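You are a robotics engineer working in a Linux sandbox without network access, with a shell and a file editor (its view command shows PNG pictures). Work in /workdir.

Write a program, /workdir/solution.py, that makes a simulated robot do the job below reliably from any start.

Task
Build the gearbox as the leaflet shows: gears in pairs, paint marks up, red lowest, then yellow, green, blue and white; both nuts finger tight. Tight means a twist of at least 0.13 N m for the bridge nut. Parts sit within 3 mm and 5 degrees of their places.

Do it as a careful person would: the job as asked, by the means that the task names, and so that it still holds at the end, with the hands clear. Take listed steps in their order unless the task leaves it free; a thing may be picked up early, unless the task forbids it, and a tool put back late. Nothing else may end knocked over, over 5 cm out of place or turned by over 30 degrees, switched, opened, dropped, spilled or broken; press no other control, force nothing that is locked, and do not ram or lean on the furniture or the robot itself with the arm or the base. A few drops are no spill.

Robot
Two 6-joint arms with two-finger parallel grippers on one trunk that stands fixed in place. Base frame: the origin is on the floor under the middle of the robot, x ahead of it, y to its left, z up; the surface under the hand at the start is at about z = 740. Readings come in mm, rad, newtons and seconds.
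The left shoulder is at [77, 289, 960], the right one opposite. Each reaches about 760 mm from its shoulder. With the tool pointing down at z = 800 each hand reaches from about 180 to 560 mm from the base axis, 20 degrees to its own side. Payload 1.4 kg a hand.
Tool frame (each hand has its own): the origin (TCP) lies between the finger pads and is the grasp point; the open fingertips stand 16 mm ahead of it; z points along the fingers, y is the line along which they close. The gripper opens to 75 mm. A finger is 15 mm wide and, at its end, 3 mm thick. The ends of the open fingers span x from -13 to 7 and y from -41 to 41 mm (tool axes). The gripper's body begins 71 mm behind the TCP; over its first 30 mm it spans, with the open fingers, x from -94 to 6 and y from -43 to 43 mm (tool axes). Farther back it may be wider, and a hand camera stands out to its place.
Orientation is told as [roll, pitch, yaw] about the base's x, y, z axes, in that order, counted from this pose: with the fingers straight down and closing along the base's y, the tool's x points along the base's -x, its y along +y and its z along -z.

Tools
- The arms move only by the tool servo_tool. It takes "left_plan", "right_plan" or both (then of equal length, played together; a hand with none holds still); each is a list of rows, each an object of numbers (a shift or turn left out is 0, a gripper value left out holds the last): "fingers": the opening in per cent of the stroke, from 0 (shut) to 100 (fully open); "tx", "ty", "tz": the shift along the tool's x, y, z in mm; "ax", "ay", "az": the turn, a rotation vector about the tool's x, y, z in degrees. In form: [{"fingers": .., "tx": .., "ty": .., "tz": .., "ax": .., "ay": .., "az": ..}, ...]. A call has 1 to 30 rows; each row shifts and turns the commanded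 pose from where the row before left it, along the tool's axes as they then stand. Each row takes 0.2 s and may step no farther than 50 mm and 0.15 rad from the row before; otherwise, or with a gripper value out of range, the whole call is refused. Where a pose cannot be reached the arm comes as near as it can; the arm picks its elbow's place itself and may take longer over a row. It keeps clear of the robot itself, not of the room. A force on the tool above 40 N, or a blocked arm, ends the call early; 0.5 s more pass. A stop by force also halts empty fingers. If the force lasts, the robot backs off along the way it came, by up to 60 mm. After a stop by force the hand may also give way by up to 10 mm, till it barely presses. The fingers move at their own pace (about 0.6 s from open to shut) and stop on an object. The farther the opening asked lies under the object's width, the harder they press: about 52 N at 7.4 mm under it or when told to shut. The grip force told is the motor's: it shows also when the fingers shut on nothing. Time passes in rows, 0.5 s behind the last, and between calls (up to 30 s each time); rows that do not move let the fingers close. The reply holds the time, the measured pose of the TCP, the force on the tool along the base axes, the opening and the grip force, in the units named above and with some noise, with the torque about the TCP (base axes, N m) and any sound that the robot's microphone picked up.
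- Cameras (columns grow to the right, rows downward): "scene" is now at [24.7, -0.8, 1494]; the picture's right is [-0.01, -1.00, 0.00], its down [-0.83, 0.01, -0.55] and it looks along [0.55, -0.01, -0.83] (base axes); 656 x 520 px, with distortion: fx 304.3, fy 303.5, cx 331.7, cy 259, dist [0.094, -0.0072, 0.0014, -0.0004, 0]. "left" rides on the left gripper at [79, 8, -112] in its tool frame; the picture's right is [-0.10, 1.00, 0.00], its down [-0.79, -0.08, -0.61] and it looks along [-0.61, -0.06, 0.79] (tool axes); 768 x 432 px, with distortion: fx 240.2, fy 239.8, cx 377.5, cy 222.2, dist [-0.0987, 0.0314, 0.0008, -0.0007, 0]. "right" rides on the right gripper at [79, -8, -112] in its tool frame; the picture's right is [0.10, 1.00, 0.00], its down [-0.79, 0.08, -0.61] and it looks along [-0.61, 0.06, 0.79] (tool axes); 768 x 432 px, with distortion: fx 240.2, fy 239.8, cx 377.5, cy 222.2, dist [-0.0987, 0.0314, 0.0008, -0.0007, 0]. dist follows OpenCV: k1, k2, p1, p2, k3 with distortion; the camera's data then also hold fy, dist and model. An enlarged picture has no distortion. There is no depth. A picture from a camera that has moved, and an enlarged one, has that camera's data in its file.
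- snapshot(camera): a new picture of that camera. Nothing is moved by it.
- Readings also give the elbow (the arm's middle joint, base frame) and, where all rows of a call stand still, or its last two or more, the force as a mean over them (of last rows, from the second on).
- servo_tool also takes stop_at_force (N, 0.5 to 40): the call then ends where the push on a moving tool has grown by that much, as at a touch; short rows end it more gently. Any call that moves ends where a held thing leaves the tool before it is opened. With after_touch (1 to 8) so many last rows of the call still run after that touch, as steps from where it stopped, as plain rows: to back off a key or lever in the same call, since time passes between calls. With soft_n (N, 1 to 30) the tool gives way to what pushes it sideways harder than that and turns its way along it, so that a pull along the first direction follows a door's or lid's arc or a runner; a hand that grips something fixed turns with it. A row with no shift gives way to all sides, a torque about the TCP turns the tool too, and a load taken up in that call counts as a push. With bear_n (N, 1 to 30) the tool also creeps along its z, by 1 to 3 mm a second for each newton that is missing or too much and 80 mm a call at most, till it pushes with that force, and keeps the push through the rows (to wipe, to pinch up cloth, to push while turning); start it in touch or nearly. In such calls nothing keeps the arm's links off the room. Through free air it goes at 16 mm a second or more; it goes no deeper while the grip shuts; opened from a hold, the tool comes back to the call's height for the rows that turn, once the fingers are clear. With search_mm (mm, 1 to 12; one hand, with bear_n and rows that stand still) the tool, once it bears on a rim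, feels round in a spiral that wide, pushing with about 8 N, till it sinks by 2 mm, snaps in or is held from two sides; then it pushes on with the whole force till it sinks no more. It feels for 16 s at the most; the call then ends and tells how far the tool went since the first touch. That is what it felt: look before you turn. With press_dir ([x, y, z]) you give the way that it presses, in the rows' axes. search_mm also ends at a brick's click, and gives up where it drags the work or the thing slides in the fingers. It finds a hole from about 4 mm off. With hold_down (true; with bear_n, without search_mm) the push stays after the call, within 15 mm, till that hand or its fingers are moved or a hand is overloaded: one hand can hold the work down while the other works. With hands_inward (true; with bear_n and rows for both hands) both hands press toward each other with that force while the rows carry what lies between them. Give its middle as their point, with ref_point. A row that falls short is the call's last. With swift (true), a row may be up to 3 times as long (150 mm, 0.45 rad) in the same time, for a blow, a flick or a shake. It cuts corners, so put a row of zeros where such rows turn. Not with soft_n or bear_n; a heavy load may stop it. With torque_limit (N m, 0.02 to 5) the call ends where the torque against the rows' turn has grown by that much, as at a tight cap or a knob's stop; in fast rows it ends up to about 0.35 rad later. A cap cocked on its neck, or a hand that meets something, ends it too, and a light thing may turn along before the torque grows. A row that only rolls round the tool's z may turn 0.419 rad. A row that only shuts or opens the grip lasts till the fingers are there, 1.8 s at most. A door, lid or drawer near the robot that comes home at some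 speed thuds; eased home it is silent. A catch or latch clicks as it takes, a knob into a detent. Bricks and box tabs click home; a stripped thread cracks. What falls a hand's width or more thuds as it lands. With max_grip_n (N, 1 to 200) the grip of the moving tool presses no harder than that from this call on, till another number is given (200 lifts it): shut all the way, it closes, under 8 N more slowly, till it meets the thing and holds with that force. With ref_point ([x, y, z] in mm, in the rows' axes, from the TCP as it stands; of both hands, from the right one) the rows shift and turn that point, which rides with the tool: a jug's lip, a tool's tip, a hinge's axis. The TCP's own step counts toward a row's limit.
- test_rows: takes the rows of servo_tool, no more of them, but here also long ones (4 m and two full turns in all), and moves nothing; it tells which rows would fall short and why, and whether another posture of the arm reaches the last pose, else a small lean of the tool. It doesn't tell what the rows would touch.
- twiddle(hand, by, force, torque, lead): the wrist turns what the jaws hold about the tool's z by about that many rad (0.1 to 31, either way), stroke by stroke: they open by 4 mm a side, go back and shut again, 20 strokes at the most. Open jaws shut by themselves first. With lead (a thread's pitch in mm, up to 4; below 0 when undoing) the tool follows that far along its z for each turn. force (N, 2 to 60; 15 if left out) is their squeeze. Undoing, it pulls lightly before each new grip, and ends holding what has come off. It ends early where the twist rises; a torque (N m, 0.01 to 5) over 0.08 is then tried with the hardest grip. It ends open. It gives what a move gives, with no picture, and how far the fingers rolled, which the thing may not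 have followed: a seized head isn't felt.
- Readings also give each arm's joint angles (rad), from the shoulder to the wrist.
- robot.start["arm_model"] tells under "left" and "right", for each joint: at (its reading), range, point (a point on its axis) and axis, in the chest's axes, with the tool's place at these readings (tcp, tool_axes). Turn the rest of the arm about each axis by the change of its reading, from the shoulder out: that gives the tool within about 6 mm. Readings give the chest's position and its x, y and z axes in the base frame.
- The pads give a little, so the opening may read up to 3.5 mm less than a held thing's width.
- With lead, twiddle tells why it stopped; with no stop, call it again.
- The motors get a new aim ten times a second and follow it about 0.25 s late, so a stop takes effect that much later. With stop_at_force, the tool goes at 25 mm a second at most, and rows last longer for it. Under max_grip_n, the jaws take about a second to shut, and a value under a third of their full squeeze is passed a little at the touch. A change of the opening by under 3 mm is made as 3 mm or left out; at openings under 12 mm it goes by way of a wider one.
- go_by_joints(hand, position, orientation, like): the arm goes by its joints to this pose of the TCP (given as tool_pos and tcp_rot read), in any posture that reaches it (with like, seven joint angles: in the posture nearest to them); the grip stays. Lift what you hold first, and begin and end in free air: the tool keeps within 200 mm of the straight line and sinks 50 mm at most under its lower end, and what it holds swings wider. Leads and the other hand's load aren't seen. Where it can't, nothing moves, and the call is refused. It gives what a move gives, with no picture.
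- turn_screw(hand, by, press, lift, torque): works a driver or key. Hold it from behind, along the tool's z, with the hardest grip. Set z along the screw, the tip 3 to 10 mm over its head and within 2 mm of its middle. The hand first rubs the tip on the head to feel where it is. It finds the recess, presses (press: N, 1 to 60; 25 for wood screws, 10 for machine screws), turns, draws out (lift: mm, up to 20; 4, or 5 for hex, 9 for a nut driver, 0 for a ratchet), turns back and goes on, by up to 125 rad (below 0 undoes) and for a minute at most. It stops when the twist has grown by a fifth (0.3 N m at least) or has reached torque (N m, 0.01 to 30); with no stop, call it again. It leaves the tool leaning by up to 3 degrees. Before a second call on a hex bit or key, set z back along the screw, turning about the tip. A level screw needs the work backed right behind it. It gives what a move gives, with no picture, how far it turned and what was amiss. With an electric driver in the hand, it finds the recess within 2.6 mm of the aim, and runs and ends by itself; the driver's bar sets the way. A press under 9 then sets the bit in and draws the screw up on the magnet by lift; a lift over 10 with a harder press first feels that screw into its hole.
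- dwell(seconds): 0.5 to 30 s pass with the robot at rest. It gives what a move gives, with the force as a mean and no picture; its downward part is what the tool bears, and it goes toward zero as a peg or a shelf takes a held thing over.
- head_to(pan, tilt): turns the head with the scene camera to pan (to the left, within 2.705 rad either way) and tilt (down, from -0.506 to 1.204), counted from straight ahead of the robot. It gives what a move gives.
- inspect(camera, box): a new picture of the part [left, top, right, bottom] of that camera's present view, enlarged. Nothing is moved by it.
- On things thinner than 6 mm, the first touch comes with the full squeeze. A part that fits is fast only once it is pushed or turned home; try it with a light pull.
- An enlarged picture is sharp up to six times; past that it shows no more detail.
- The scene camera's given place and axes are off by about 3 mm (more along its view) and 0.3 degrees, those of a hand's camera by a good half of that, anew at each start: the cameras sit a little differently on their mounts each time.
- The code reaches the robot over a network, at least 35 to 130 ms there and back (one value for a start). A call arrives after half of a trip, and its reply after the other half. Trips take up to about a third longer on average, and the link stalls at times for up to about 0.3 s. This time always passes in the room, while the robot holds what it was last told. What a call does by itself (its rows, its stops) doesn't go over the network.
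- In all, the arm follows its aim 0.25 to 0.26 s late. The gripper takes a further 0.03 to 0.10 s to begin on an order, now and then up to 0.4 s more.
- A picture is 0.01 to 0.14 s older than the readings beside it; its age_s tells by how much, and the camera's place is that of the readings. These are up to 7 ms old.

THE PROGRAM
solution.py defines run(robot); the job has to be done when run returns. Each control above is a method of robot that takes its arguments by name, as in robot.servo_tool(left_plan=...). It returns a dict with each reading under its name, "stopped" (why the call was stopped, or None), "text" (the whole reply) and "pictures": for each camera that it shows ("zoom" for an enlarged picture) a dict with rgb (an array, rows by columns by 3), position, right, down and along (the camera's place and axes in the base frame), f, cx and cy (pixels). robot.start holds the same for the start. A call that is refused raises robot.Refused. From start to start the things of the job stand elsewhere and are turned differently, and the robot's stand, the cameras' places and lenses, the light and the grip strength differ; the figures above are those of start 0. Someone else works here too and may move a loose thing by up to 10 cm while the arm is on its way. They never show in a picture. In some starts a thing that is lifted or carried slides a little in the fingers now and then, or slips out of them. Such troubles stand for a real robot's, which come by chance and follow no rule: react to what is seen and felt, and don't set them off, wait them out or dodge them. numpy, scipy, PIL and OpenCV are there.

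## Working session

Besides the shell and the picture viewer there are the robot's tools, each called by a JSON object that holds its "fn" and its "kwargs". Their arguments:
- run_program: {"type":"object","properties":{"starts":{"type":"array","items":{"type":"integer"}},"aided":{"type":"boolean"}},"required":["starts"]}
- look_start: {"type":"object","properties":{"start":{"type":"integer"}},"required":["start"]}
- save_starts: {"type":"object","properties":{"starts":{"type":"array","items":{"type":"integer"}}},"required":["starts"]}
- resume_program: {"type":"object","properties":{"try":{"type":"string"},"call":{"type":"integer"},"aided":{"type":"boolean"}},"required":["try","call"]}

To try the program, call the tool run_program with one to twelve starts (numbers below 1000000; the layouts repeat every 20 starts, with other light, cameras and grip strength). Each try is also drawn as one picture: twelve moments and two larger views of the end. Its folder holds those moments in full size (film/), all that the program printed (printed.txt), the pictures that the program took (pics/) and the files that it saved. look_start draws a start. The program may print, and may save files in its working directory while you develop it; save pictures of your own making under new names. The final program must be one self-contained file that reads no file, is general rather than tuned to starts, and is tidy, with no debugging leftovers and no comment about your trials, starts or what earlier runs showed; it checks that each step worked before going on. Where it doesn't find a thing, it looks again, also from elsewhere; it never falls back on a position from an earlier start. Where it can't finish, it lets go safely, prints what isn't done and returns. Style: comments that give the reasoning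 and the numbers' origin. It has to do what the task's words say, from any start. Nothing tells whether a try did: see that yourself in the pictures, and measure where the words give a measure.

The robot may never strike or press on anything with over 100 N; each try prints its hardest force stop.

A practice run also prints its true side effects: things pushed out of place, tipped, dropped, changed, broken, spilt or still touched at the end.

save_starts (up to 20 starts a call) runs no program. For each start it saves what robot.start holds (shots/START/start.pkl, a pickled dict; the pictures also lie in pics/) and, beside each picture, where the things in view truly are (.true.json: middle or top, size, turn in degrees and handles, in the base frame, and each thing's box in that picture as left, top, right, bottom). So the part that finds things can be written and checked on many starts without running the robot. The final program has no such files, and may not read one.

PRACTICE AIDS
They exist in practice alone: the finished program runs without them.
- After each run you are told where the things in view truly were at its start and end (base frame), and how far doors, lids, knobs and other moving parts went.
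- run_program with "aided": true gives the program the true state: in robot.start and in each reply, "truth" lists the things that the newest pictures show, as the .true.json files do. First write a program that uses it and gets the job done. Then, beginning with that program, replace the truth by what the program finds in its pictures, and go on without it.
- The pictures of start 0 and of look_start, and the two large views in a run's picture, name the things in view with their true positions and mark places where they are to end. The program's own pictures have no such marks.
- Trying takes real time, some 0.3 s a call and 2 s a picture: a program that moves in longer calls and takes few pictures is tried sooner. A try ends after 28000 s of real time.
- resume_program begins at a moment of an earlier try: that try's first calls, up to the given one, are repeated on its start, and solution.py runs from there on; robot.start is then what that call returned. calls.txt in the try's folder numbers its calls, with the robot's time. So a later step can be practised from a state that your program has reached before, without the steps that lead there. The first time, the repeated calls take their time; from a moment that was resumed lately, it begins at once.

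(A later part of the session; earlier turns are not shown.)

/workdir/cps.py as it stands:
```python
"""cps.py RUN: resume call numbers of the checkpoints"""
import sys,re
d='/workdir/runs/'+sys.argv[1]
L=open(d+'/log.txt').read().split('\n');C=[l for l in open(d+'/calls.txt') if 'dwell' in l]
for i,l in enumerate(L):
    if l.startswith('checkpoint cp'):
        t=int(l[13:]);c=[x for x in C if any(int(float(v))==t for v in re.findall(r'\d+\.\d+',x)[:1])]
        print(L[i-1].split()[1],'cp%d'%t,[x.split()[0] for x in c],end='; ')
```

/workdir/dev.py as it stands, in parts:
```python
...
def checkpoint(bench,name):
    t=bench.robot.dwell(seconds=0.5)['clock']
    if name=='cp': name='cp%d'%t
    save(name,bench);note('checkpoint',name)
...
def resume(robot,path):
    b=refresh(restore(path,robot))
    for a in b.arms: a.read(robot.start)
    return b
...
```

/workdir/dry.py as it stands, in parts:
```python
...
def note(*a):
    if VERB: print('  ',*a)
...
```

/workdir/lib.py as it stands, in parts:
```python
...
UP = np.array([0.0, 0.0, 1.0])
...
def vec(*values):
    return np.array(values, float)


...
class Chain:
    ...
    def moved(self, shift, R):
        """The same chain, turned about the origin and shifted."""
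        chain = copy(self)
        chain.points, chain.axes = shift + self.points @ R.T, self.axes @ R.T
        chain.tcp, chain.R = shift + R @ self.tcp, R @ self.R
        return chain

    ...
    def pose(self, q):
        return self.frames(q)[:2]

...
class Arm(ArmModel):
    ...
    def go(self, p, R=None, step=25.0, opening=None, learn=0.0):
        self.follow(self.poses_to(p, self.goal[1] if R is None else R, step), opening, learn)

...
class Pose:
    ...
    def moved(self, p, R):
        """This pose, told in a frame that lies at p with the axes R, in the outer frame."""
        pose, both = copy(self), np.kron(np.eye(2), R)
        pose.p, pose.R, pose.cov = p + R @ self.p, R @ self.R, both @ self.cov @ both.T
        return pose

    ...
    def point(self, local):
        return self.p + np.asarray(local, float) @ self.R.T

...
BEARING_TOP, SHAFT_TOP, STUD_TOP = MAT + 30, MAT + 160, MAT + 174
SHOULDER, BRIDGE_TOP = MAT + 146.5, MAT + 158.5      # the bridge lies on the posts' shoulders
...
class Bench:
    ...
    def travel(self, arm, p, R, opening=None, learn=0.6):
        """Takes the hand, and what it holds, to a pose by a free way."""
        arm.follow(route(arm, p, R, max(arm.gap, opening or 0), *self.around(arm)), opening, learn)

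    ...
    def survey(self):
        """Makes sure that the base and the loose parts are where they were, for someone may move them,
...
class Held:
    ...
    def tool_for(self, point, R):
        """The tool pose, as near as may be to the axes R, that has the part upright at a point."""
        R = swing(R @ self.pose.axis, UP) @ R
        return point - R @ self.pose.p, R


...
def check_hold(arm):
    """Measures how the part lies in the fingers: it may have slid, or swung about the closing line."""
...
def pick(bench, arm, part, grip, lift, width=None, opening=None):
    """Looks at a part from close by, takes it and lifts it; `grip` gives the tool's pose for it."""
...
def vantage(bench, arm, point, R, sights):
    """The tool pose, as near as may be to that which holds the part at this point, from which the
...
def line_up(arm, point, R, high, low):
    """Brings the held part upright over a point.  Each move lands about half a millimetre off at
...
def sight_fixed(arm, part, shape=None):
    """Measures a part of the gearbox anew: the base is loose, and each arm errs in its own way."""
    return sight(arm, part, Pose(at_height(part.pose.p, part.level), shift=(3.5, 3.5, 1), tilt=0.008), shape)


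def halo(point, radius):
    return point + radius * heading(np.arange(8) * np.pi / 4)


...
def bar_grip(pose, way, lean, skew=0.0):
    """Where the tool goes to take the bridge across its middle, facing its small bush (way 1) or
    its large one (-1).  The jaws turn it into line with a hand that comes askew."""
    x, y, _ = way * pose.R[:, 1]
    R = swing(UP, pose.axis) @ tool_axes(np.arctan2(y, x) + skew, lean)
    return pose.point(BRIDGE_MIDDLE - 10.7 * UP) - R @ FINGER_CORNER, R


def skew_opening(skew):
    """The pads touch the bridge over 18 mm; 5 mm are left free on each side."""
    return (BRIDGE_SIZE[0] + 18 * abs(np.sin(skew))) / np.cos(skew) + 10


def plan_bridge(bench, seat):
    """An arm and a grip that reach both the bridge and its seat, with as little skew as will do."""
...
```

```bash
cd /workdir && for s in 72 75 77; do echo ---- $s; awk '/== 16/{p=1} /== 17/{p=0} p' runs/054_start$s/log.txt | grep -vE "^(checkpoint|there|plan|   like|still|   at)" | awk '/vantage/{q=1} q' | cut -c1-130; done
```

```text
---- 72
vantage [-40.  60.  20.]
  obs 118 0.46 [486.13  76.94 926.65] d [2.72 2.36 0.65] [-0.02 -0.01  0.  ] t 1025
  obs 119 0.69 [ 485.98 -124.95  926.9 ] d [2.4  0.47 0.9 ] [-0.01  0.08  0.  ] t 1025
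studs apart 201.8933096997623
  obs 120 0.54 [ 423.49 -165.46  974.14] d [-0.24 -0.21 -1.7 ] [0.28 0.26 0.03] t 1025
  obs 121 0.80 [423.15  34.37 970.65] d [-0.22 -0.17 -4.45] [  -0.23   -1.94 -179.89] t 1025
held bridge [ 1.76 -0.01  1.38] [0.1  1.03 0.14] gap 43.2
line_up 0.6 at 37
   lower err [1.82 1.9  8.67] rot [ 0.55 -0.57 -0.01] F [3.6 0.7 4.3] gap 43.2
   feel err [3.5  4.06 9.  ] rot [ 1.03 -1.18  0.38] F [6.3 0.4 0.9] gap 43.2
  obs 122 0.74 [ 490.16 -120.92  938.67] d [-0.13 -0.22  1.37] [ 0.13 -1.18  0.31] t 1041
  obs 123 0.80 [489.    79.15 938.83] d [-0.09  0.07 -0.3 ] [   1.87    0.13 -179.66] t 1041
held bridge [ 0.09  0.01 -0.1 ] [ 0.02  0.94 -0.01] gap 43.2
height [27.44 27.16]
vantage [-40.  60.  10.]
  obs 124 0.51 [487.03  78.59 926.61] d [0.9  1.65 0.61] [-0.02 -0.06  0.  ] t 1048
  obs 125 0.66 [ 486.57 -125.02  926.93] d [ 0.59 -0.07  0.93] [ 0.05  0.09 -0.  ] t 1048
studs apart 203.61261672208914
  obs 126 0.69 [ 426.9  -163.72  966.59] d [ 0.06 -0.06  0.12] [ 0.01  0.24 -0.06] t 1048
  obs 127 0.79 [427.02  36.35 966.35] d [-0.07  0.07 -0.29] [  0.26   0.07 179.96] t 1048
held bridge [-0.02 -0.03 -0.  ] [-0.01  0.01 -0.02] gap 43.2
line_up 0.3 at 33
   lower err [-0.51  0.03  1.44] rot [0.08 0.03 0.09] F [ 0.9  0.3 -1.7] gap 43.2
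  obs 128 0.74 [ 486.16 -125.07  931.35] d [-0.04 -0.09  0.11] [ 0.01  0.17 -0.03] t 1062
  obs 129 0.79 [486.34  75.   931.3 ] d [ 0.08  0.07 -0.08] [  0.13  -0.05 179.95] t 1062
held bridge [0.03 0.02 0.  ] [-0.03  0.04  0.05] gap 43.2
height [19.87 19.75]
   lower err [-0.61 -0.63  4.55] rot [-0.11  0.13 -0.13] F [ 0.4  0.2 -0.5] gap 43.2
  obs 130 0.60 [ 485.66 -125.79  913.16] d [-0.07 -0.11  0.  ] [-0.31  0.3  -0.32] t 1066
  obs 131 0.73 [486.66  74.28 912.56] d [-0.13  0.08  0.48] [  0.44   0.15 179.71] t 1066
held bridge [ 0.1  -0.03  0.12] [-0.09 -0.04  0.08] gap 43.2
height [1.13 1.46]
  obs 132 0.72 [486.06 -50.01 910.9 ] d [-0.68  0.01 -0.53] [-0.01  0.04 -0.16] t 1073
seated [-0.68  0.01 -0.53] [-0.01  0.04 -0.16]
---- 75
vantage [-40.  70.  20.]
  obs 119 0.48 [478.71  73.22 926.62] d [2.73 2.15 0.62] [ 0.01  0.1  -0.  ] t 1066
  obs 120 0.64 [ 480.13 -128.19  926.5 ] d [3.1  0.73 0.5 ] [0.1  0.28 0.  ] t 1066
studs apart 201.41869546616118
  obs 121 0.80 [ 408.32 -167.55  976.11] d [ 0.04 -0.07  0.29] [-0.2  -0.08  0.54] t 1066
  obs 122 0.84 [406.68  32.52 976.34] d [0.25 0.08 0.92] [   0.28    0.23 -179.53] t 1066
held bridge [-0.02 -0.05 -0.02] [-0.   -0.01  0.01] gap 43.7
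line_up 0.3 at 32
   lower err [2.6  1.14 8.22] rot [ 0.33 -0.66 -0.16] F [ 4.7 -0.5  3.3] gap 43.7
   feel err [2.7  1.28 8.71] rot [ 0.43 -0.84 -0.09] F [5.  0.9 0.4] gap 43.7
  obs 123 0.84 [ 482.41 -126.94  938.3 ] d [-0.35 -0.07  0.76] [-0.17 -0.81  0.12] t 1088
  obs 124 0.82 [482.06  73.13 938.52] d [0.05 0.07 0.82] [   1.32    0.22 -179.89] t 1088
held bridge [-0.06  0.1  -0.1 ] [0.14 0.29 0.15] gap 43.7
height [27.52 27.03]
vantage [-40.  70.  10.]
  obs 125 0.50 [479.08  74.26 926.07] d [0.37 1.04 0.07] [0.   0.06 0.  ] t 1094
  obs 126 0.62 [ 480.29 -128.2   926.44] d [ 0.15 -0.01  0.44] [0.06 0.29 0.  ] t 1094
studs apart 202.46562878897444
  obs 127 0.84 [ 411.53 -168.78  966.79] d [-0.02 -0.08  0.25] [-1.04 -0.    0.27] t 1094
  obs 128 0.81 [410.84  31.28 964.15] d [0.26 0.1  0.98] [   0.04   -1.05 -179.8 ] t 1094
held bridge [ 0.03 -0.    0.02] [ 0.04 -0.03 -0.02] gap 43.3
line_up 0.7 at 38
   lower err [-0.44  0.34  1.1 ] rot [ 0.08 -0.06  0.1 ] F [ 1.2  0.2 -0.6] gap 43.3
  obs 129 0.86 [ 479.94 -127.87  930.6 ] d [-0.08 -0.03  0.17] [-0.27 -0.03  0.41] t 1103
  obs 130 0.82 [478.44  72.2  930.66] d [-0.06  0.08  0.99] [   0.07    0.19 -179.57] t 1103
held bridge [0.03 0.02 0.01] [ 0.03 -0.02  0.02] gap 43.3
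height [19.72 19.3 ]
   lower err [-0.28 -0.33  2.6 ] rot [ 0.1  -0.06 -0.06] F [ 0.4  0.8 -1. ] gap 43.3
  obs 131 0.67 [ 479.9  -128.56  910.59] d [-0.02 -0.05  0.2 ] [-0.13 -0.16  0.27] t 1107
  obs 132 0.80 [478.95  71.5  910.51] d [-0.    0.07  0.37] [   0.18    0.06 -179.73] t 1107
held bridge [-0.09  0.01 -0.05] [ 0.05  0.05 -0.03] gap 43.3
height [-0.43 -0.56]
  obs 133 0.71 [478.71 -53.18 910.6 ] d [-1.12  0.02 -0.34] [-0.02  0.06  0.47] t 1114
seated [-1.12  0.02 -0.34] [-0.02  0.06  0.47]
---- 77
vantage [-20.  70.   0.]
  obs 126 0.45 [482.01  71.37 926.97] d [2.57 2.05 0.97] [0.01 0.18 0.  ] t 1054
  obs 127 0.62 [ 482.16 -128.68  926.25] d [2.78 2.   0.25] [0.17 0.37 0.  ] t 1054
studs apart 200.0539359038422
  obs 128 0.82 [ 409.14 -148.88  955.56] d [-0.07 -0.02  0.17] [-0.62  0.29  0.03] t 1054
  obs 129 0.81 [409.21  51.19 954.35] d [0.2  0.09 0.96] [  0.46   0.38 179.98] t 1054
held bridge [ 0.06 -0.02  0.15] [ 0.01 -0.04  0.08] gap 43.7
line_up 0.6 at 36
   lower err [1.26 1.31 7.46] rot [ 0.38 -0.46  0.17] F [3.4 0.  3.3] gap 43.7
   feel err [0.61 1.65 8.19] rot [ 0.6  -0.52  0.21] F [ 1.9 -0.7 -0.9] gap 43.7
  obs 130 0.70 [ 482.52 -127.35  938.12] d [-0.63 -0.38  1.6 ] [-0.35 -1.09 -0.01] t 1071
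  obs 131 0.74 [482.72  72.7  937.26] d [0.17 0.06 0.35] [ -1.38   0.31 179.94] t 1071
held bridge [-0.04  0.21 -0.54] [ 0.45  0.81 -0.03] gap 43.7
height [26.51 27.21]
vantage [-20.  70.   0.]
  obs 132 0.45 [482.65  72.67 926.43] d [0.63 1.3  0.43] [0.01 0.13 0.  ] t 1078
  obs 133 0.67 [ 481.99 -129.07  926.04] d [-0.17 -0.39  0.04] [0.12 0.33 0.  ] t 1078
studs apart 201.7462772512789
  obs 134 0.76 [ 413.88 -146.13  955.34] d [0.1  0.18 0.13] [-0.23  0.36  0.35] t 1078
  obs 135 0.81 [413.09  53.96 955.34] d [0.44 0.1  0.78] [  -0.91    0.15 -179.76] t 1078
held bridge [-0.1  -0.13  0.3 ] [-0.3  -0.03  0.29] gap 43.7
line_up 0.1 at 37
   lower err [1.7  1.46 7.98] rot [ 0.52 -0.68 -0.09] F [4.1 0.8 4.4] gap 43.7
   feel err [2.37 2.74 8.59] rot [ 1.02 -1.42  0.25] F [4.8 1.7 0.8] gap 43.7
  obs 136 0.70 [ 484.32 -126.58  937.49] d [-0.56 -0.34  1.43] [ 0.2  -1.75 -0.19] t 1094
  obs 137 0.73 [485.02  73.48 938.34] d [0.03 0.06 0.15] [ -2.44  -0.44 179.78] t 1094
held bridge [-0.03  0.18 -0.42] [0.28 0.74 0.08] gap 43.7
height [27.8  26.81]
vantage [-20.  70.   0.]
  obs 138 0.49 [482.62  73.43 926.2 ] d [-0.02  0.75  0.2 ] [ 0.05  0.16 -0.  ] t 1100
  obs 139 0.67 [ 482.08 -128.69  925.76] d [ 0.09  0.38 -0.24] [ 0.21  0.3  -0.  ] t 1100
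studs apart 202.11861523748502
  obs 140 0.57 [ 412.79 -147.22  954.62] d [-0.06 -0.08  0.16] [ 0.21 -0.3   0.04] t 1100
  obs 141 0.75 [412.47  52.84 954.89] d [-0.2   0.06 -0.45] [   0.27    0.15 -179.91] t 1100
held bridge [-0.02  0.04 -0.06] [ 0.03  0.04 -0.  ] gap 43.7
line_up 0.6 at 36
   lower err [-1.14 -0.58  0.68] rot [-0.1   0.28 -0.04] F [ 1.  -0.6 -0.9] gap 43.7
  obs 142 0.84 [ 481.03 -128.89  929.5 ] d [ 0.17  0.39 -0.1 ] [-0.36  0.76 -0.16] t 1111
  obs 143 0.80 [481.64  71.18 929.04] d [0.07 0.07 0.8 ] [  1.26   0.06 179.82] t 1111
held bridge [-0.16 -0.14  0.5 ] [-0.38 -0.07  0.35] gap 43.7
height [18.78 18.91]
   lower err [-0.31  0.03  2.47] rot [0.02 0.25 0.13] F [ 2.  -0.4  0.5] gap 43.7
  obs 144 0.58 [ 481.99 -129.19  909.97] d [ 0.04 -0.53  0.27] [-0.21  0.29 -0.03] t 1115
  obs 145 0.73 [482.07  70.88 909.81] d [-0.02  0.07  0.55] [  0.36  -0.05 179.98] t 1115
held bridge [ 0.39 -0.04 -0.39] [ 0.02 -0.01 -0.01] gap 43.7
height [-0.46 -0.57]
  obs 146 0.70 [482.31 -54.11 909.48] d [ 0.03 -0.41 -0.79] [-0.02  0.13 -0.01] t 1123
seated [ 0.03 -0.41 -0.79] [-0.02  0.13 -0.01]
```

```bash
cd /workdir && python3 cps.py 054_start77 | tr ';' '\n' | grep -E "^ ?(16|17|18) "; cat /tmp/d0.txt /tmp/d1.txt; cat > e34.py <<'EOF'
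def run(robot):
    b=resume(robot,CPFILE);bench=b;bridge=b.kit.bridge;b.survey()
    seat, rise = bench.seat(bridge), STUD_TOP - SHOULDER
    arm, way, lean, skew = plan_bridge(bench, seat)
    pick(bench, arm, bridge, lambda pose: bar_grip(pose, way, lean, skew), 35, opening=skew_opening(skew))
    axes = lambda: seat.R @ arm.held.pose.R.T
    tips = np.vstack([halo(stud.pose.p, 10) for stud in bench.kit.studs])
    bench.travel(arm, *vantage(bench, arm, seat.p + (rise + 18) * UP, axes(), tips))
    for stud in bench.kit.studs: sight_fixed(arm, stud)
    seat = bench.seat(bridge);check_hold(arm)
    def ends(): return (arm.held.pose.moved(arm.p, arm.R).point(bridge.leads)-seat.point(bridge.leads))
    arm.go(*arm.held.tool_for(seat.p + (rise + 16) * UP, axes()), step=15, learn=0.6)
    checkpoint(b,'ready')
    rng=np.random.default_rng(0)
    for k in range(24):
        off=vec(*rng.uniform(-1.6,1.6,2),0)*(k>3)
        line_up(arm, seat.p+off, axes(), rise + 11, rise + 4);e0=ends()
        arm.go(*arm.held.tool_for(seat.p+off+(rise+1.5)*UP, axes()),step=3);e1=ends()
        arm.go(*arm.held.tool_for(seat.p+off+(rise-4)*UP, axes()),step=2);e2=ends()
        arm.go(*arm.held.tool_for(seat.p+off+(rise-9)*UP, axes()),step=2);e3=ends()
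        note('TRY',off[:2],'|',*(np.round(e.ravel(),1) for e in (e0,e1,e2,e3)),'IN' if e3[:,2].max()<rise-4 else '--')
        arm.go(*arm.held.tool_for(seat.p + (rise + 16) * UP, axes()), step=5)
        if k%4==3: check_hold(arm)
EOF
```

```text
 16 cp1014 ['663']
 17 cp1130 ['737']
 18 cp1595 ['921']
```

```bash
cd /workdir; ps aux | grep -E "python|dry" | head; echo; cat /tmp/d0.txt | tail -40; echo ----; cat /tmp/d1.txt | tail -40; wc -l src/*; ls
```

```text
agent     9807  0.0  0.0   4320  2672 ?        S    13:35   0:00 grep -E python|dry

----
   150 src/10_geometry.py
    67 src/20_kinematics.py
    53 src/25_arm.py
   194 src/27_motion.py
   129 src/30_calibration.py
   256 src/40_fitting.py
   179 src/45_parts.py
   102 src/50_survey.py
    95 src/52_fallen.py
   107 src/55_room.py
   233 src/60_bench.py
   271 src/65_handling.py
   170 src/67_righting.py
   139 src/70_steps.py
   125 src/75_nuts.py
   107 src/90_job.py
  2377 total
KEEP
ba.pkl
ba.py
base.py
build.py
cal18.pkl
cps.py
dev.py
dry.py
e0.py
e1.py
e10.py
e11.py
e12.py
e13.py
e14.py
e15.py
e16.py
e17.py
e18.py
e19.py
e2.py
e20.py
e21.py
e22.py
e23.py
e24.py
e25.py
e26.py
e27.py
e28.py
e29.py
e3.py
e30.py
e31.py
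e32.py
e33.py
e34.py
e4.py
e5.py
e6.py
e7.py
e8.py
e9.py
ed.py
fake.py
finder.py
fitk.py
kin.py
kin_body.txt
lg.sh
lib.py
meas.pkl
mont.py
off.py
p1.py
p2.py
p3.py
p4.py
p5.py
p6.py
pics
plot.py
reach.py
runs
sfm.py
shots
showloc.py
showlog.py
solution.py
src
src_v1
src_v2
src_v3
src_v4
start0
stats.py
t1.py
t10.py
t11.py
t12.py
t13.py
t14.py
t15.py
t16.py
t17.py
t18.py
t19.py
t2.py
t20.py
t21.py
t22.py
t23.py
t24.py
t25.py
t26.py
t27.py
t28.py
t29.py
t3.py
t30.py
t31.py
t32.py
t33.py
t34.py
t35.py
t36.py
t37.py
t38.py
t39.py
t4.py
t40.py
t41.py
t42.py
t43.py
t44.py
t45.py
t46.py
t47.py
t48.py
t49.py
t5.py
t50.py
t51.py
t52.py
t53.py
t54.py
t55.py
t56.py
t6.py
t7.py
t8.py
t9.py
t_m.py
t_m2.py
tracks.pkl
vis.py
```

```bash
cd /workdir; cat src/65_handling.py src/70_steps.py
```

```text
# ------------------------------------------------------------------------------------------------
# Taking hold of a part and bringing it somewhere.
# ------------------------------------------------------------------------------------------------
FINGER_CORNER = vec(7, 0, 16)       # the fingertips' lowest point when the tool leans forward
LEANS = (0.15, 0.25, 0.35, 0.45, 0.55, 0.65, 0.8)
HOVER = 35.0                        # from this high over its grip the camera sees a part well
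ROOMY = 12.0                        # clearance beyond which nothing is gained


class Held:
    """A part in the fingers: its pose in the tool's axes, the fingers' gap, and the pose in which this
    hand can put it back, if it has one."""

    def __init__(self, part, pose, gap, home=None):
        self.part, self.pose, self.gap, self.home = part, pose, gap, home

    def tool_for(self, point, R):
        """The tool pose, as near as may be to the axes R, that has the part upright at a point."""
        R = swing(R @ self.pose.axis, UP) @ R
        return point - R @ self.pose.p, R


def grip_pose(part, R, point):
    """Where the tool goes to take an upright part with its top at a point: the fingertips' corner as
    deep as the part allows, and up to 4 mm before its axis.  A nut's flats need all of that; on a
    round part it is less the more the tool leans, so that the pads meet it over their height."""
    before = 4.0 if part.kind == "nut" else min(4.0, 1.8 * abs(R[2, 2]) / (norm(R[:2, 2]) + 1e-6))
    return point - (part.depth - 0.3) * UP - R @ FINGER_CORNER + before * unit(R[:, 0] * [1, 1, 0]), R


def upright_grip(part, R):
    """A function of a part's pose that gives the grip with these axes, turned to a nut's flats."""
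    to_flats = lambda pose: wrap(yaw_of(pose.R) - yaw_of(R), part.shape.period) if part.shape.period else 0
    return lambda pose: grip_pose(part, turn(to_flats(pose) * UP) @ R, pose.p)


def best_yaw(arm, yaws, poses_at, gap, cylinders, sight=None):
    """The first of these yaws at which the poses leave ample room, else the roomiest.  From the
    first pose, no post may stand between the camera and the point in `sight`."""
    best = (-np.inf, yaws[0])
    for yaw in yaws:
        poses = poses_at(yaw)
        room = min(clearance(arm, poses, gap, cylinders), ROOMY)
        if sight is not None:
            eye = poses[0][0] + poses[0][1] @ arm.mount[0]
            tall = cylinders[(cylinders[:, 3] > SHOULDER) & (np.linalg.norm(cylinders[:, :2] - sight[:2], axis=1) > 20)]
            room -= 8 * (distance(spheres_along(eye, sight, 15), tall) < 0)
        best = max(best, (room, yaw), key=lambda b: b[0])
        if room == ROOMY:
            break
    return best


def yaws_round(yaw, part=None):
    """Yaws to try, the nearest to this one first.  A nut can only be taken by its flats."""
    if part is None or not part.shape.period:
        return yaw + np.array(sorted(np.arange(-5, 6) * 0.25, key=abs))
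    first = wrap(yaw_of(part.pose.R) - yaw, part.shape.period)
    return yaw + np.array(sorted(first + part.shape.period * np.arange(-1, 2), key=abs))


def column(pose, heights, way=UP):
    """A tool pose raised by these heights, square to its closing line, so that the fingers pass freely."""
    p, R = pose
    return [(p + height * unit(way - (way @ R[:, 1]) * R[:, 1]), R) for height in heights]


def approach(arm, part, lean, others, target=None, heights=(HOVER, 15, 0)):
    """The room that an arm has, and the tool's axes, for taking an upright part where it stands, or
    for holding it at these heights over a target."""
    point, gap = (part.pose.p, part.width + 16) if target is None else (target, part.width + 10)
    room, yaw = best_yaw(arm, yaws_round(arm.bearing_of(point), part if target is None else None),
                         lambda yaw: column(grip_pose(part, tool_axes(yaw, lean), point), heights),
                         gap, others, at_height(point, BEARING_TOP))
    return room, tool_axes(yaw, lean)


def plan(bench, part, target, heights):
    """An arm, and the tool's axes for taking a part and for holding it at these heights over a
    target.  Both have the same lean, the least that reaches, so that the part stays upright."""
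    options, others = [], bench.cylinders(part)
    for lean, arm in product(LEANS, bench.arms):
        room, R = approach(arm, part, lean, others, target, heights)
        if room >= 0:
            room_to_take, R_pick = approach(arm, part, lean, others)
            room = min(room, room_to_take)
        if room >= 0:
            options.append((room - 10 * lean, arm, R_pick, R))
        if room > 6:
            break
    if not options:
        raise Trouble(f"no hand has room and reach for the {part.name}")
    best = max(options, key=lambda option: option[0])  # DEV
    note('plan', best[1].name, '%.1f' % best[0], 'lean %.2f' % np.arccos(-best[2][2, 2]), 'yaws', np.array([yaw_of(R) for R in best[2:]]))  # DEV
    return max(options, key=lambda option: option[0])[1:]


def observe_held(arm, part, pose, swings):
    """Where a held part is.  The ends of a long one are looked at one by one, the nearer first."""
    ends = [(part.shape, np.zeros(3), np.eye(3))]
    if part.kind == "bridge":
        ends = [(BRIDGE_END, vec(0, y, 0), turn(np.pi * (y > 0) * UP)) for y in STUD_AT.values()]
        ends.sort(key=lambda end: pose.point(end[1]) @ arm.R[:, 2])
    elif part.kind == "shaft":
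        ends.append((shaft_foot_shape(part.bore, 60), -SHAFT_LENGTH * UP, np.eye(3)))
    supports = []
    for shape, origin, R in ends:
        pose = observe(arm, shape, pose.at(origin, R), np.outer(swings, arm.R[:, 1]))[0].at(-origin @ R, R.T)
        supports.append(pose.support)
        pose, swings = pose.loosened(0.15, 0.01), (0,)
    pose.support = min(supports[0], 2 * supports[-1])        # the far end is harder to see
    return pose


def check_hold(arm):
    """Measures how the part lies in the fingers: it may have slid, or swung about the closing line."""
    held, arm.held = arm.held, None          # it does not hide itself
    part, tries = held.part, []
    for slide, swings in ((1.0, (0,)), (4.0, (0, -0.15, 0.15, -0.3, 0.3)), (8.0, (0, -0.2, 0.2, -0.45, 0.45))):
        prior = Pose(held.pose.point(part.middle), held.pose.R, (slide, 1.0, slide), 0.012, 0.02)
        prior.cov[4, 4] += (0.03 * slide) ** 2
        tries.append(observe_held(arm, part, prior.at(-part.middle).moved(arm.p, arm.R), swings))
        if tries[-1].support > 0.5:
            break
    arm.held, pose = held, max(tries, key=lambda pose: pose.support).seen_from(arm.p, arm.R)
    if pose.support < 0.25:
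        raise Trouble(f"the {part.name} does not lie in the fingers as it should")
    note('held', held.part.name, pose.p - held.pose.p, np.degrees(turn_of(pose.R @ held.pose.R.T)), 'gap', arm.gap)  # DEV
    held.pose = pose


def as_gripped(part, pose):
    """The pose (tool axes) that the pads bring a part into: its flanks flat on them, and midway."""
    period = np.pi if part.shape.period > np.pi else part.shape.period
    closing = pose.R[1]                      # the closing line in the part's axes
    angle = np.arctan2(closing[1], closing[0])
    if period:                               # a bar's flanks face its x, a nut's corners do
        angle -= wrap(angle - (period < np.pi) * period / 2, period)
    pose = pose.at(part.middle).moved(np.zeros(3), np.eye(3))
    pose.R = swing(pose.R @ heading(angle), vec(0, 1, 0)) @ pose.R
    pose.p[1] = 0
    return pose.at(-part.middle)


def close_on(arm, part, width):
    arm.set_fingers(0)
    if abs(arm.gap - width + 1) > 1: note('closed', arm.gap, width)  # DEV
    if not width - 4 < arm.gap < width + 2:      # the pads give a little
        raise Trouble(f"the fingers did not get hold of the {part.name}")


def pick(bench, arm, part, grip, lift, width=None, opening=None):
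    """Looks at a part from close by, takes it and lifts it; `grip` gives the tool's pose for it."""
    width = width or part.width
    opening = opening or min(width + 16, STROKE)
    bench.travel(arm, *column(grip(part.pose), [HOVER])[0], opening=opening)
    tilt = 0.012 if part.stands() else 0.03
    poses = column(grip(sight(arm, part, Pose(part.pose.p, part.pose.R, (5, 5, 80 * tilt), tilt, 0.04))), (10, 0))
    if clearance(arm, poses, opening, bench.cylinders(part), bend=0.55) < -4:
        raise Trouble(f"the hand has no room to take the {part.name} where it now is")
    p, R = poses[1]
    arm.go(*poses[0], step=8, learn=0.6)
    arm.go(p, step=4)
    if arm.p[2] > p[2] + 1:
        arm.go(p - 0.5 * UP, learn=0.6)
    st(arm, 'at')  # DEV
    close_on(arm, part, width)
    pose = part.pose.seen_from(p, R) if part.overturned() else as_gripped(part, part.pose.seen_from(arm.p, arm.R))
    arm.held, arm.posture.load = Held(part, pose, arm.gap, pose.moved(p, R)), part.mass
    arm.go(p + lift * UP, step=8, learn=0.3)
    if not part.overturned():
        check_hold(arm)


def vantage(bench, arm, point, R, sights):
    """The tool pose, as near as may be to that which holds the part at this point, from which the
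    camera sees all of the points in `sights` past the part."""
    lens, (shift, axes) = copy(arm.lens), arm.true_mount()
    ahead, aside = unit(-R[:, 0] * [1, 1, 0]), R[:, 1]
    steps = np.array(list(product(range(-100, 101, 10), range(-100, 101, 10), range(0, 81, 10))), float)
    for step in steps[np.argsort(np.linalg.norm(steps, axis=1), kind="stable")]:
        p, R = arm.held.tool_for(point + step @ [ahead, aside, UP], R)
        lens.pos, lens.R, lens.hand = p + R @ shift, R @ axes, (p, R, arm.gap, arm.held)
        if (lens.inside(lens.project(sights), 15).all() and not behind_hand(lens, sights).any()
                and clearance(arm, [(p, R)], arm.gap, *bench.around(arm)) > 8):
            note('vantage', step)  # DEV
            return p, R
    raise Trouble(f"the camera cannot see past the {arm.held.part.name}")


def misses(arm):
    """How far the held part's leads are from where the last move was to bring them."""
    leads = arm.held.pose.point(arm.held.part.leads)
    return arm.p + leads @ arm.R.T - arm.goal[0] - leads @ arm.goal[1].T


def line_up(arm, point, R, high, low):
    """Brings the held part upright over a point.  Each move lands about half a millimetre off at
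    random, so it tries till one lands well, a little lower each time, which keeps the joints'
    friction as it will be on the way down."""
    for height in np.linspace(high, low, 7):
        arm.go(*arm.held.tool_for(point + height * UP, R), step=8, learn=0.6)
        off = np.linalg.norm(misses(arm)[:, :2], axis=1).max()
        if off < 0.7:
            break
    note('line_up %.1f at %.0f' % (off, height))  # DEV


def lower(arm, point, R, step):
    """Takes the held part down to a point; returns by how much it stayed above it."""
    arm.go(*arm.held.tool_for(point, R), step=step)
    st(arm, 'lower')  # DEV
    return misses(arm)[:, 2].max()


def feel(arm, radius):
    """Takes a part that bears on a rim round a spiral, so that it finds its way in."""
    (p, R), t = arm.goal, np.linspace(0, 1, 24)
    arm.follow([(p + offset, R) for offset in (*(radius * np.sqrt(t)[:, None] * heading(6 * np.pi * t)), 0)])
    st(arm, 'feel')  # DEV


def release(arm, rise, way=UP):
    """Opens the fingers a little, and takes the hand up and away."""
    arm.held, arm.posture.load = None, 0.0
    arm.set_fingers(arm.gap + 11)
    arm.go(*arm.goal)
    arm.go(*column(arm.goal, [rise], way)[0], step=12)


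def free_spots(bench, part):
    """Where the part's top would be on those spots that have room for it: a shaft's in its cup, the
    others' between two places where rings have stood, which is sure to be on the mat."""
    if part.kind == "shaft":
        return [part.first_seen]
    others, cloud = bench.cylinders(part), points_of(part.blocks)
    spots = [ring.first_seen for ring in bench.kit.rings if ring.first_seen is not None]
    points = [at_height((a + b) / 2, MAT + part.height) for a, b in combinations_with_replacement(spots, 2)]
    return [point for point in points if distance(placed(cloud, point, np.eye(3)), others) > 12]


def set_down(bench, arm, pose):
    """Brings the held part to rest in a pose on the mat, or a shaft in its cup."""
    R = pose.R @ arm.held.pose.R.T
    p = pose.p - R @ arm.held.pose.p
    bench.travel(arm, p + HOVER * UP, R)
    arm.go(p + 6 * UP, step=6)
    arm.go(p - 1.5 * UP, step=2)
    if misses(arm)[:, 2].max() > 10:
        feel(arm, 5)
    arm.held.part.pose = pose
    release(arm, HOVER)


def stand_up(bench, arm, point, R):
    """Stands the held part at a point, with the tool's axes as near as may be to R."""
    set_down(bench, arm, Pose(point, arm.held.tool_for(point, R)[1] @ arm.held.pose.R))


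def put_back(bench, arm):
    """Puts a held part where this hand took it from, or else on a free spot."""
    if arm.held.home:
        return set_down(bench, arm, arm.held.home)
    part, lean = arm.held.part, np.arccos(-arm.held.pose.axis[2])
    for point in free_spots(bench, part):
        room, R = approach(arm, part, lean, bench.cylinders(part), point)
        if room > 6:
            return stand_up(bench, arm, point, R)
    raise Trouble(f"there is no spot to put the {part.name} down")


# ------------------------------------------------------------------------------------------------
# The leaflet's steps.  Each returns the arm that did it, with its hand just over the part.
# ------------------------------------------------------------------------------------------------
def sight_fixed(arm, part, shape=None):
    """Measures a part of the gearbox anew: the base is loose, and each arm errs in its own way."""
    return sight(arm, part, Pose(at_height(part.pose.p, part.level), shift=(3.5, 3.5, 1), tilt=0.008), shape)


def halo(point, radius):
    return point + radius * heading(np.arange(8) * np.pi / 4)


def nudges(R):
    """Offsets for repeated tries: a camera errs most along its line of sight."""
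    return np.outer((0, 0, 2, -2, 3.5), unit(R[:, 0] * [1, 1, 0]))


def set_shaft(bench, shaft):
    """Stands a shaft in its bearing, 25 mm deep."""
    over = lambda height: shaft.onto.pose.p + (SHAFT_LENGTH + height) * UP
    arm, R = fetch(bench, shaft, over(0), (35, 0, -26), lift=45)
    for nudge in nudges(R):
        bench.travel(arm, *arm.held.tool_for(over(38), R))
        sight(arm, shaft.onto, Pose(at_height(shaft.onto.pose.p, BEARING_TOP), shift=(4, 4, 0.5), tilt=0.005))
        check_hold(arm)
        line_up(arm, over(0) + nudge, R, 12, 5)
        if lower(arm, over(-13) + nudge, R, 3) < 8:
            break
        arm.go(*arm.held.tool_for(over(38), R), step=8)
        check_hold(arm)
    else:
        raise Trouble(f"the {shaft.name} does not enter its bearing")
    lower(arm, over(-25), R, 4)
    release(arm, 50)
    return arm


def thread_ring(bench, ring):
    """Puts a collar, gear or sleeve onto its shaft."""
    shaft = ring.onto
    # Heights of the ring's top over the shaft's: where it clears the studs, and where it is let go
    # to slide the rest of the way, since the gripper's body would come down on the shafts and posts.
    high, low = ring.height + 22, max(ring.level + 1 - SHAFT_TOP, -50)
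    arm, R = fetch(bench, ring, shaft.pose.p, (high, 0, low), lift=25)
    for nudge in nudges(R):
        bench.travel(arm, *vantage(bench, arm, shaft.pose.p + high * UP, R, halo(shaft.pose.p, shaft.bore + 4)))
        top = sight_fixed(arm, shaft).p
        check_hold(arm)
        arm.go(*arm.held.tool_for(top + (high - 4) * UP, R), step=15, learn=0.6)
        line_up(arm, top + nudge, R, ring.height + 11, ring.height + 4)
        if lower(arm, top + nudge + max(low, ring.height - 18) * UP, R, 3) < 11:
            break
        arm.go(*arm.held.tool_for(top + high * UP, R), step=8)
    else:
        raise Trouble(f"the {ring.name} does not go onto its shaft")
    lower(arm, top + low * UP, R, 8)
    release(arm, ring.height + 12 - low)
    return arm


def bar_grip(pose, way, lean, skew=0.0):
    """Where the tool goes to take the bridge across its middle, facing its small bush (way 1) or
    its large one (-1).  The jaws turn it into line with a hand that comes askew."""
    x, y, _ = way * pose.R[:, 1]
    R = swing(UP, pose.axis) @ tool_axes(np.arctan2(y, x) + skew, lean)
    return pose.point(BRIDGE_MIDDLE - 10.7 * UP) - R @ FINGER_CORNER, R


def skew_opening(skew):
    """The pads touch the bridge over 18 mm; 5 mm are left free on each side."""
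    return (BRIDGE_SIZE[0] + 18 * abs(np.sin(skew))) / np.cos(skew) + 10


def plan_bridge(bench, seat):
    """An arm and a grip that reach both the bridge and its seat, with as little skew as will do."""
    bridge, options = bench.kit.bridge, []
    others = bench.cylinders(bridge)
    for arm, lean in product(bench.arms, (0.55, 0.65, 0.75)):
        # The hand comes from its own side; the wrist cannot turn it round.
        way = 1 if arm.side * seat.R[1, 1] < 0 else -1
        if clearance(arm, column(bar_grip(seat, way, lean), (50, 0)), 54, others) < 0:
            continue
        for skew in np.arange(-0.45, 0.46, 0.075):
            turned = bridge.pose.at(BRIDGE_MIDDLE)
            turned.R = turn(skew * UP) @ turned.R
            room = min(ROOMY, distance(placed(points_of(bridge.blocks), turned.point(-BRIDGE_MIDDLE), turned.R), others),
                       clearance(arm, column(bar_grip(bridge.pose, way, lean, skew), (HOVER, 15, 0)),
                                 skew_opening(skew), others))
            options.append((room - 20 * abs(skew) - 3 * lean, room, arm, way, lean, skew))
    if not options or max(option[1] for option in options) < 0:
        raise Trouble("no hand has room and reach for the bridge")
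    note('plan', max(options, key=lambda option: option[0]))  # DEV
    return max((option for option in options if option[1] >= 0), key=lambda option: option[0])[2:]


def height_over(arm, seat):
    """At what height over its seat the held bridge's higher end is seen."""
    check_hold(arm)
    leads = arm.held.part.leads
    note('height', (arm.held.pose.moved(arm.p, arm.R).point(leads) - seat.point(leads))[:, 2])  # DEV
    return np.max((arm.held.pose.moved(arm.p, arm.R).point(leads) - seat.point(leads))[:, 2])


def lower_bridge(arm, seat, height):
    lower(arm, seat.p + height * UP, seat.R @ arm.held.pose.R.T, 3)
    return height_over(arm, seat)


def set_bridge(bench, bridge):
    """Lays the bridge over the studs and shafts."""
    seat, rise = bench.seat(bridge), STUD_TOP - SHOULDER
    arm, way, lean, skew = plan_bridge(bench, seat)
    pick(bench, arm, bridge, lambda pose: bar_grip(pose, way, lean, skew), 35, opening=skew_opening(skew))
    axes = lambda: seat.R @ arm.held.pose.R.T
    for _ in range(4):
        tips = np.vstack([halo(stud.pose.p, 10) for stud in bench.kit.studs])
        bench.travel(arm, *vantage(bench, arm, seat.p + (rise + 18) * UP, axes(), tips))
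        for stud in bench.kit.studs:
            sight_fixed(arm, stud)
        note('studs apart', norm(bench.kit.studs[0].pose.p - bench.kit.studs[1].pose.p))  # DEV
        seat = bench.seat(bridge)
        check_hold(arm)
        arm.go(*arm.held.tool_for(seat.p + (rise + 16) * UP, axes()), step=15, learn=0.6)
        line_up(arm, seat.p, axes(), rise + 11, rise + 4)
        if lower(arm, seat.p + (rise - 9) * UP, axes(), 3) > 4:
            feel(arm, 3)
        # It has to pass the studs' tips freely.  The shafts may lean and bind in the bushes; the soft
        # arm pushes with some 0.3 N for each mm that it is sent under the seat.
        if height_over(arm, seat) < rise - 4 and any(
                lower_bridge(arm, seat, height) < 2.5 for height in (-3, -15, -28)):
            break
        arm.go(*arm.held.tool_for(seat.p + (rise + 18) * UP, axes()), step=5)
    else:
        raise Trouble("the bridge does not go onto its seat")
    arm.go(*arm.held.tool_for(seat.p, axes()), step=5)
    release(arm, HOVER)
    return arm
```

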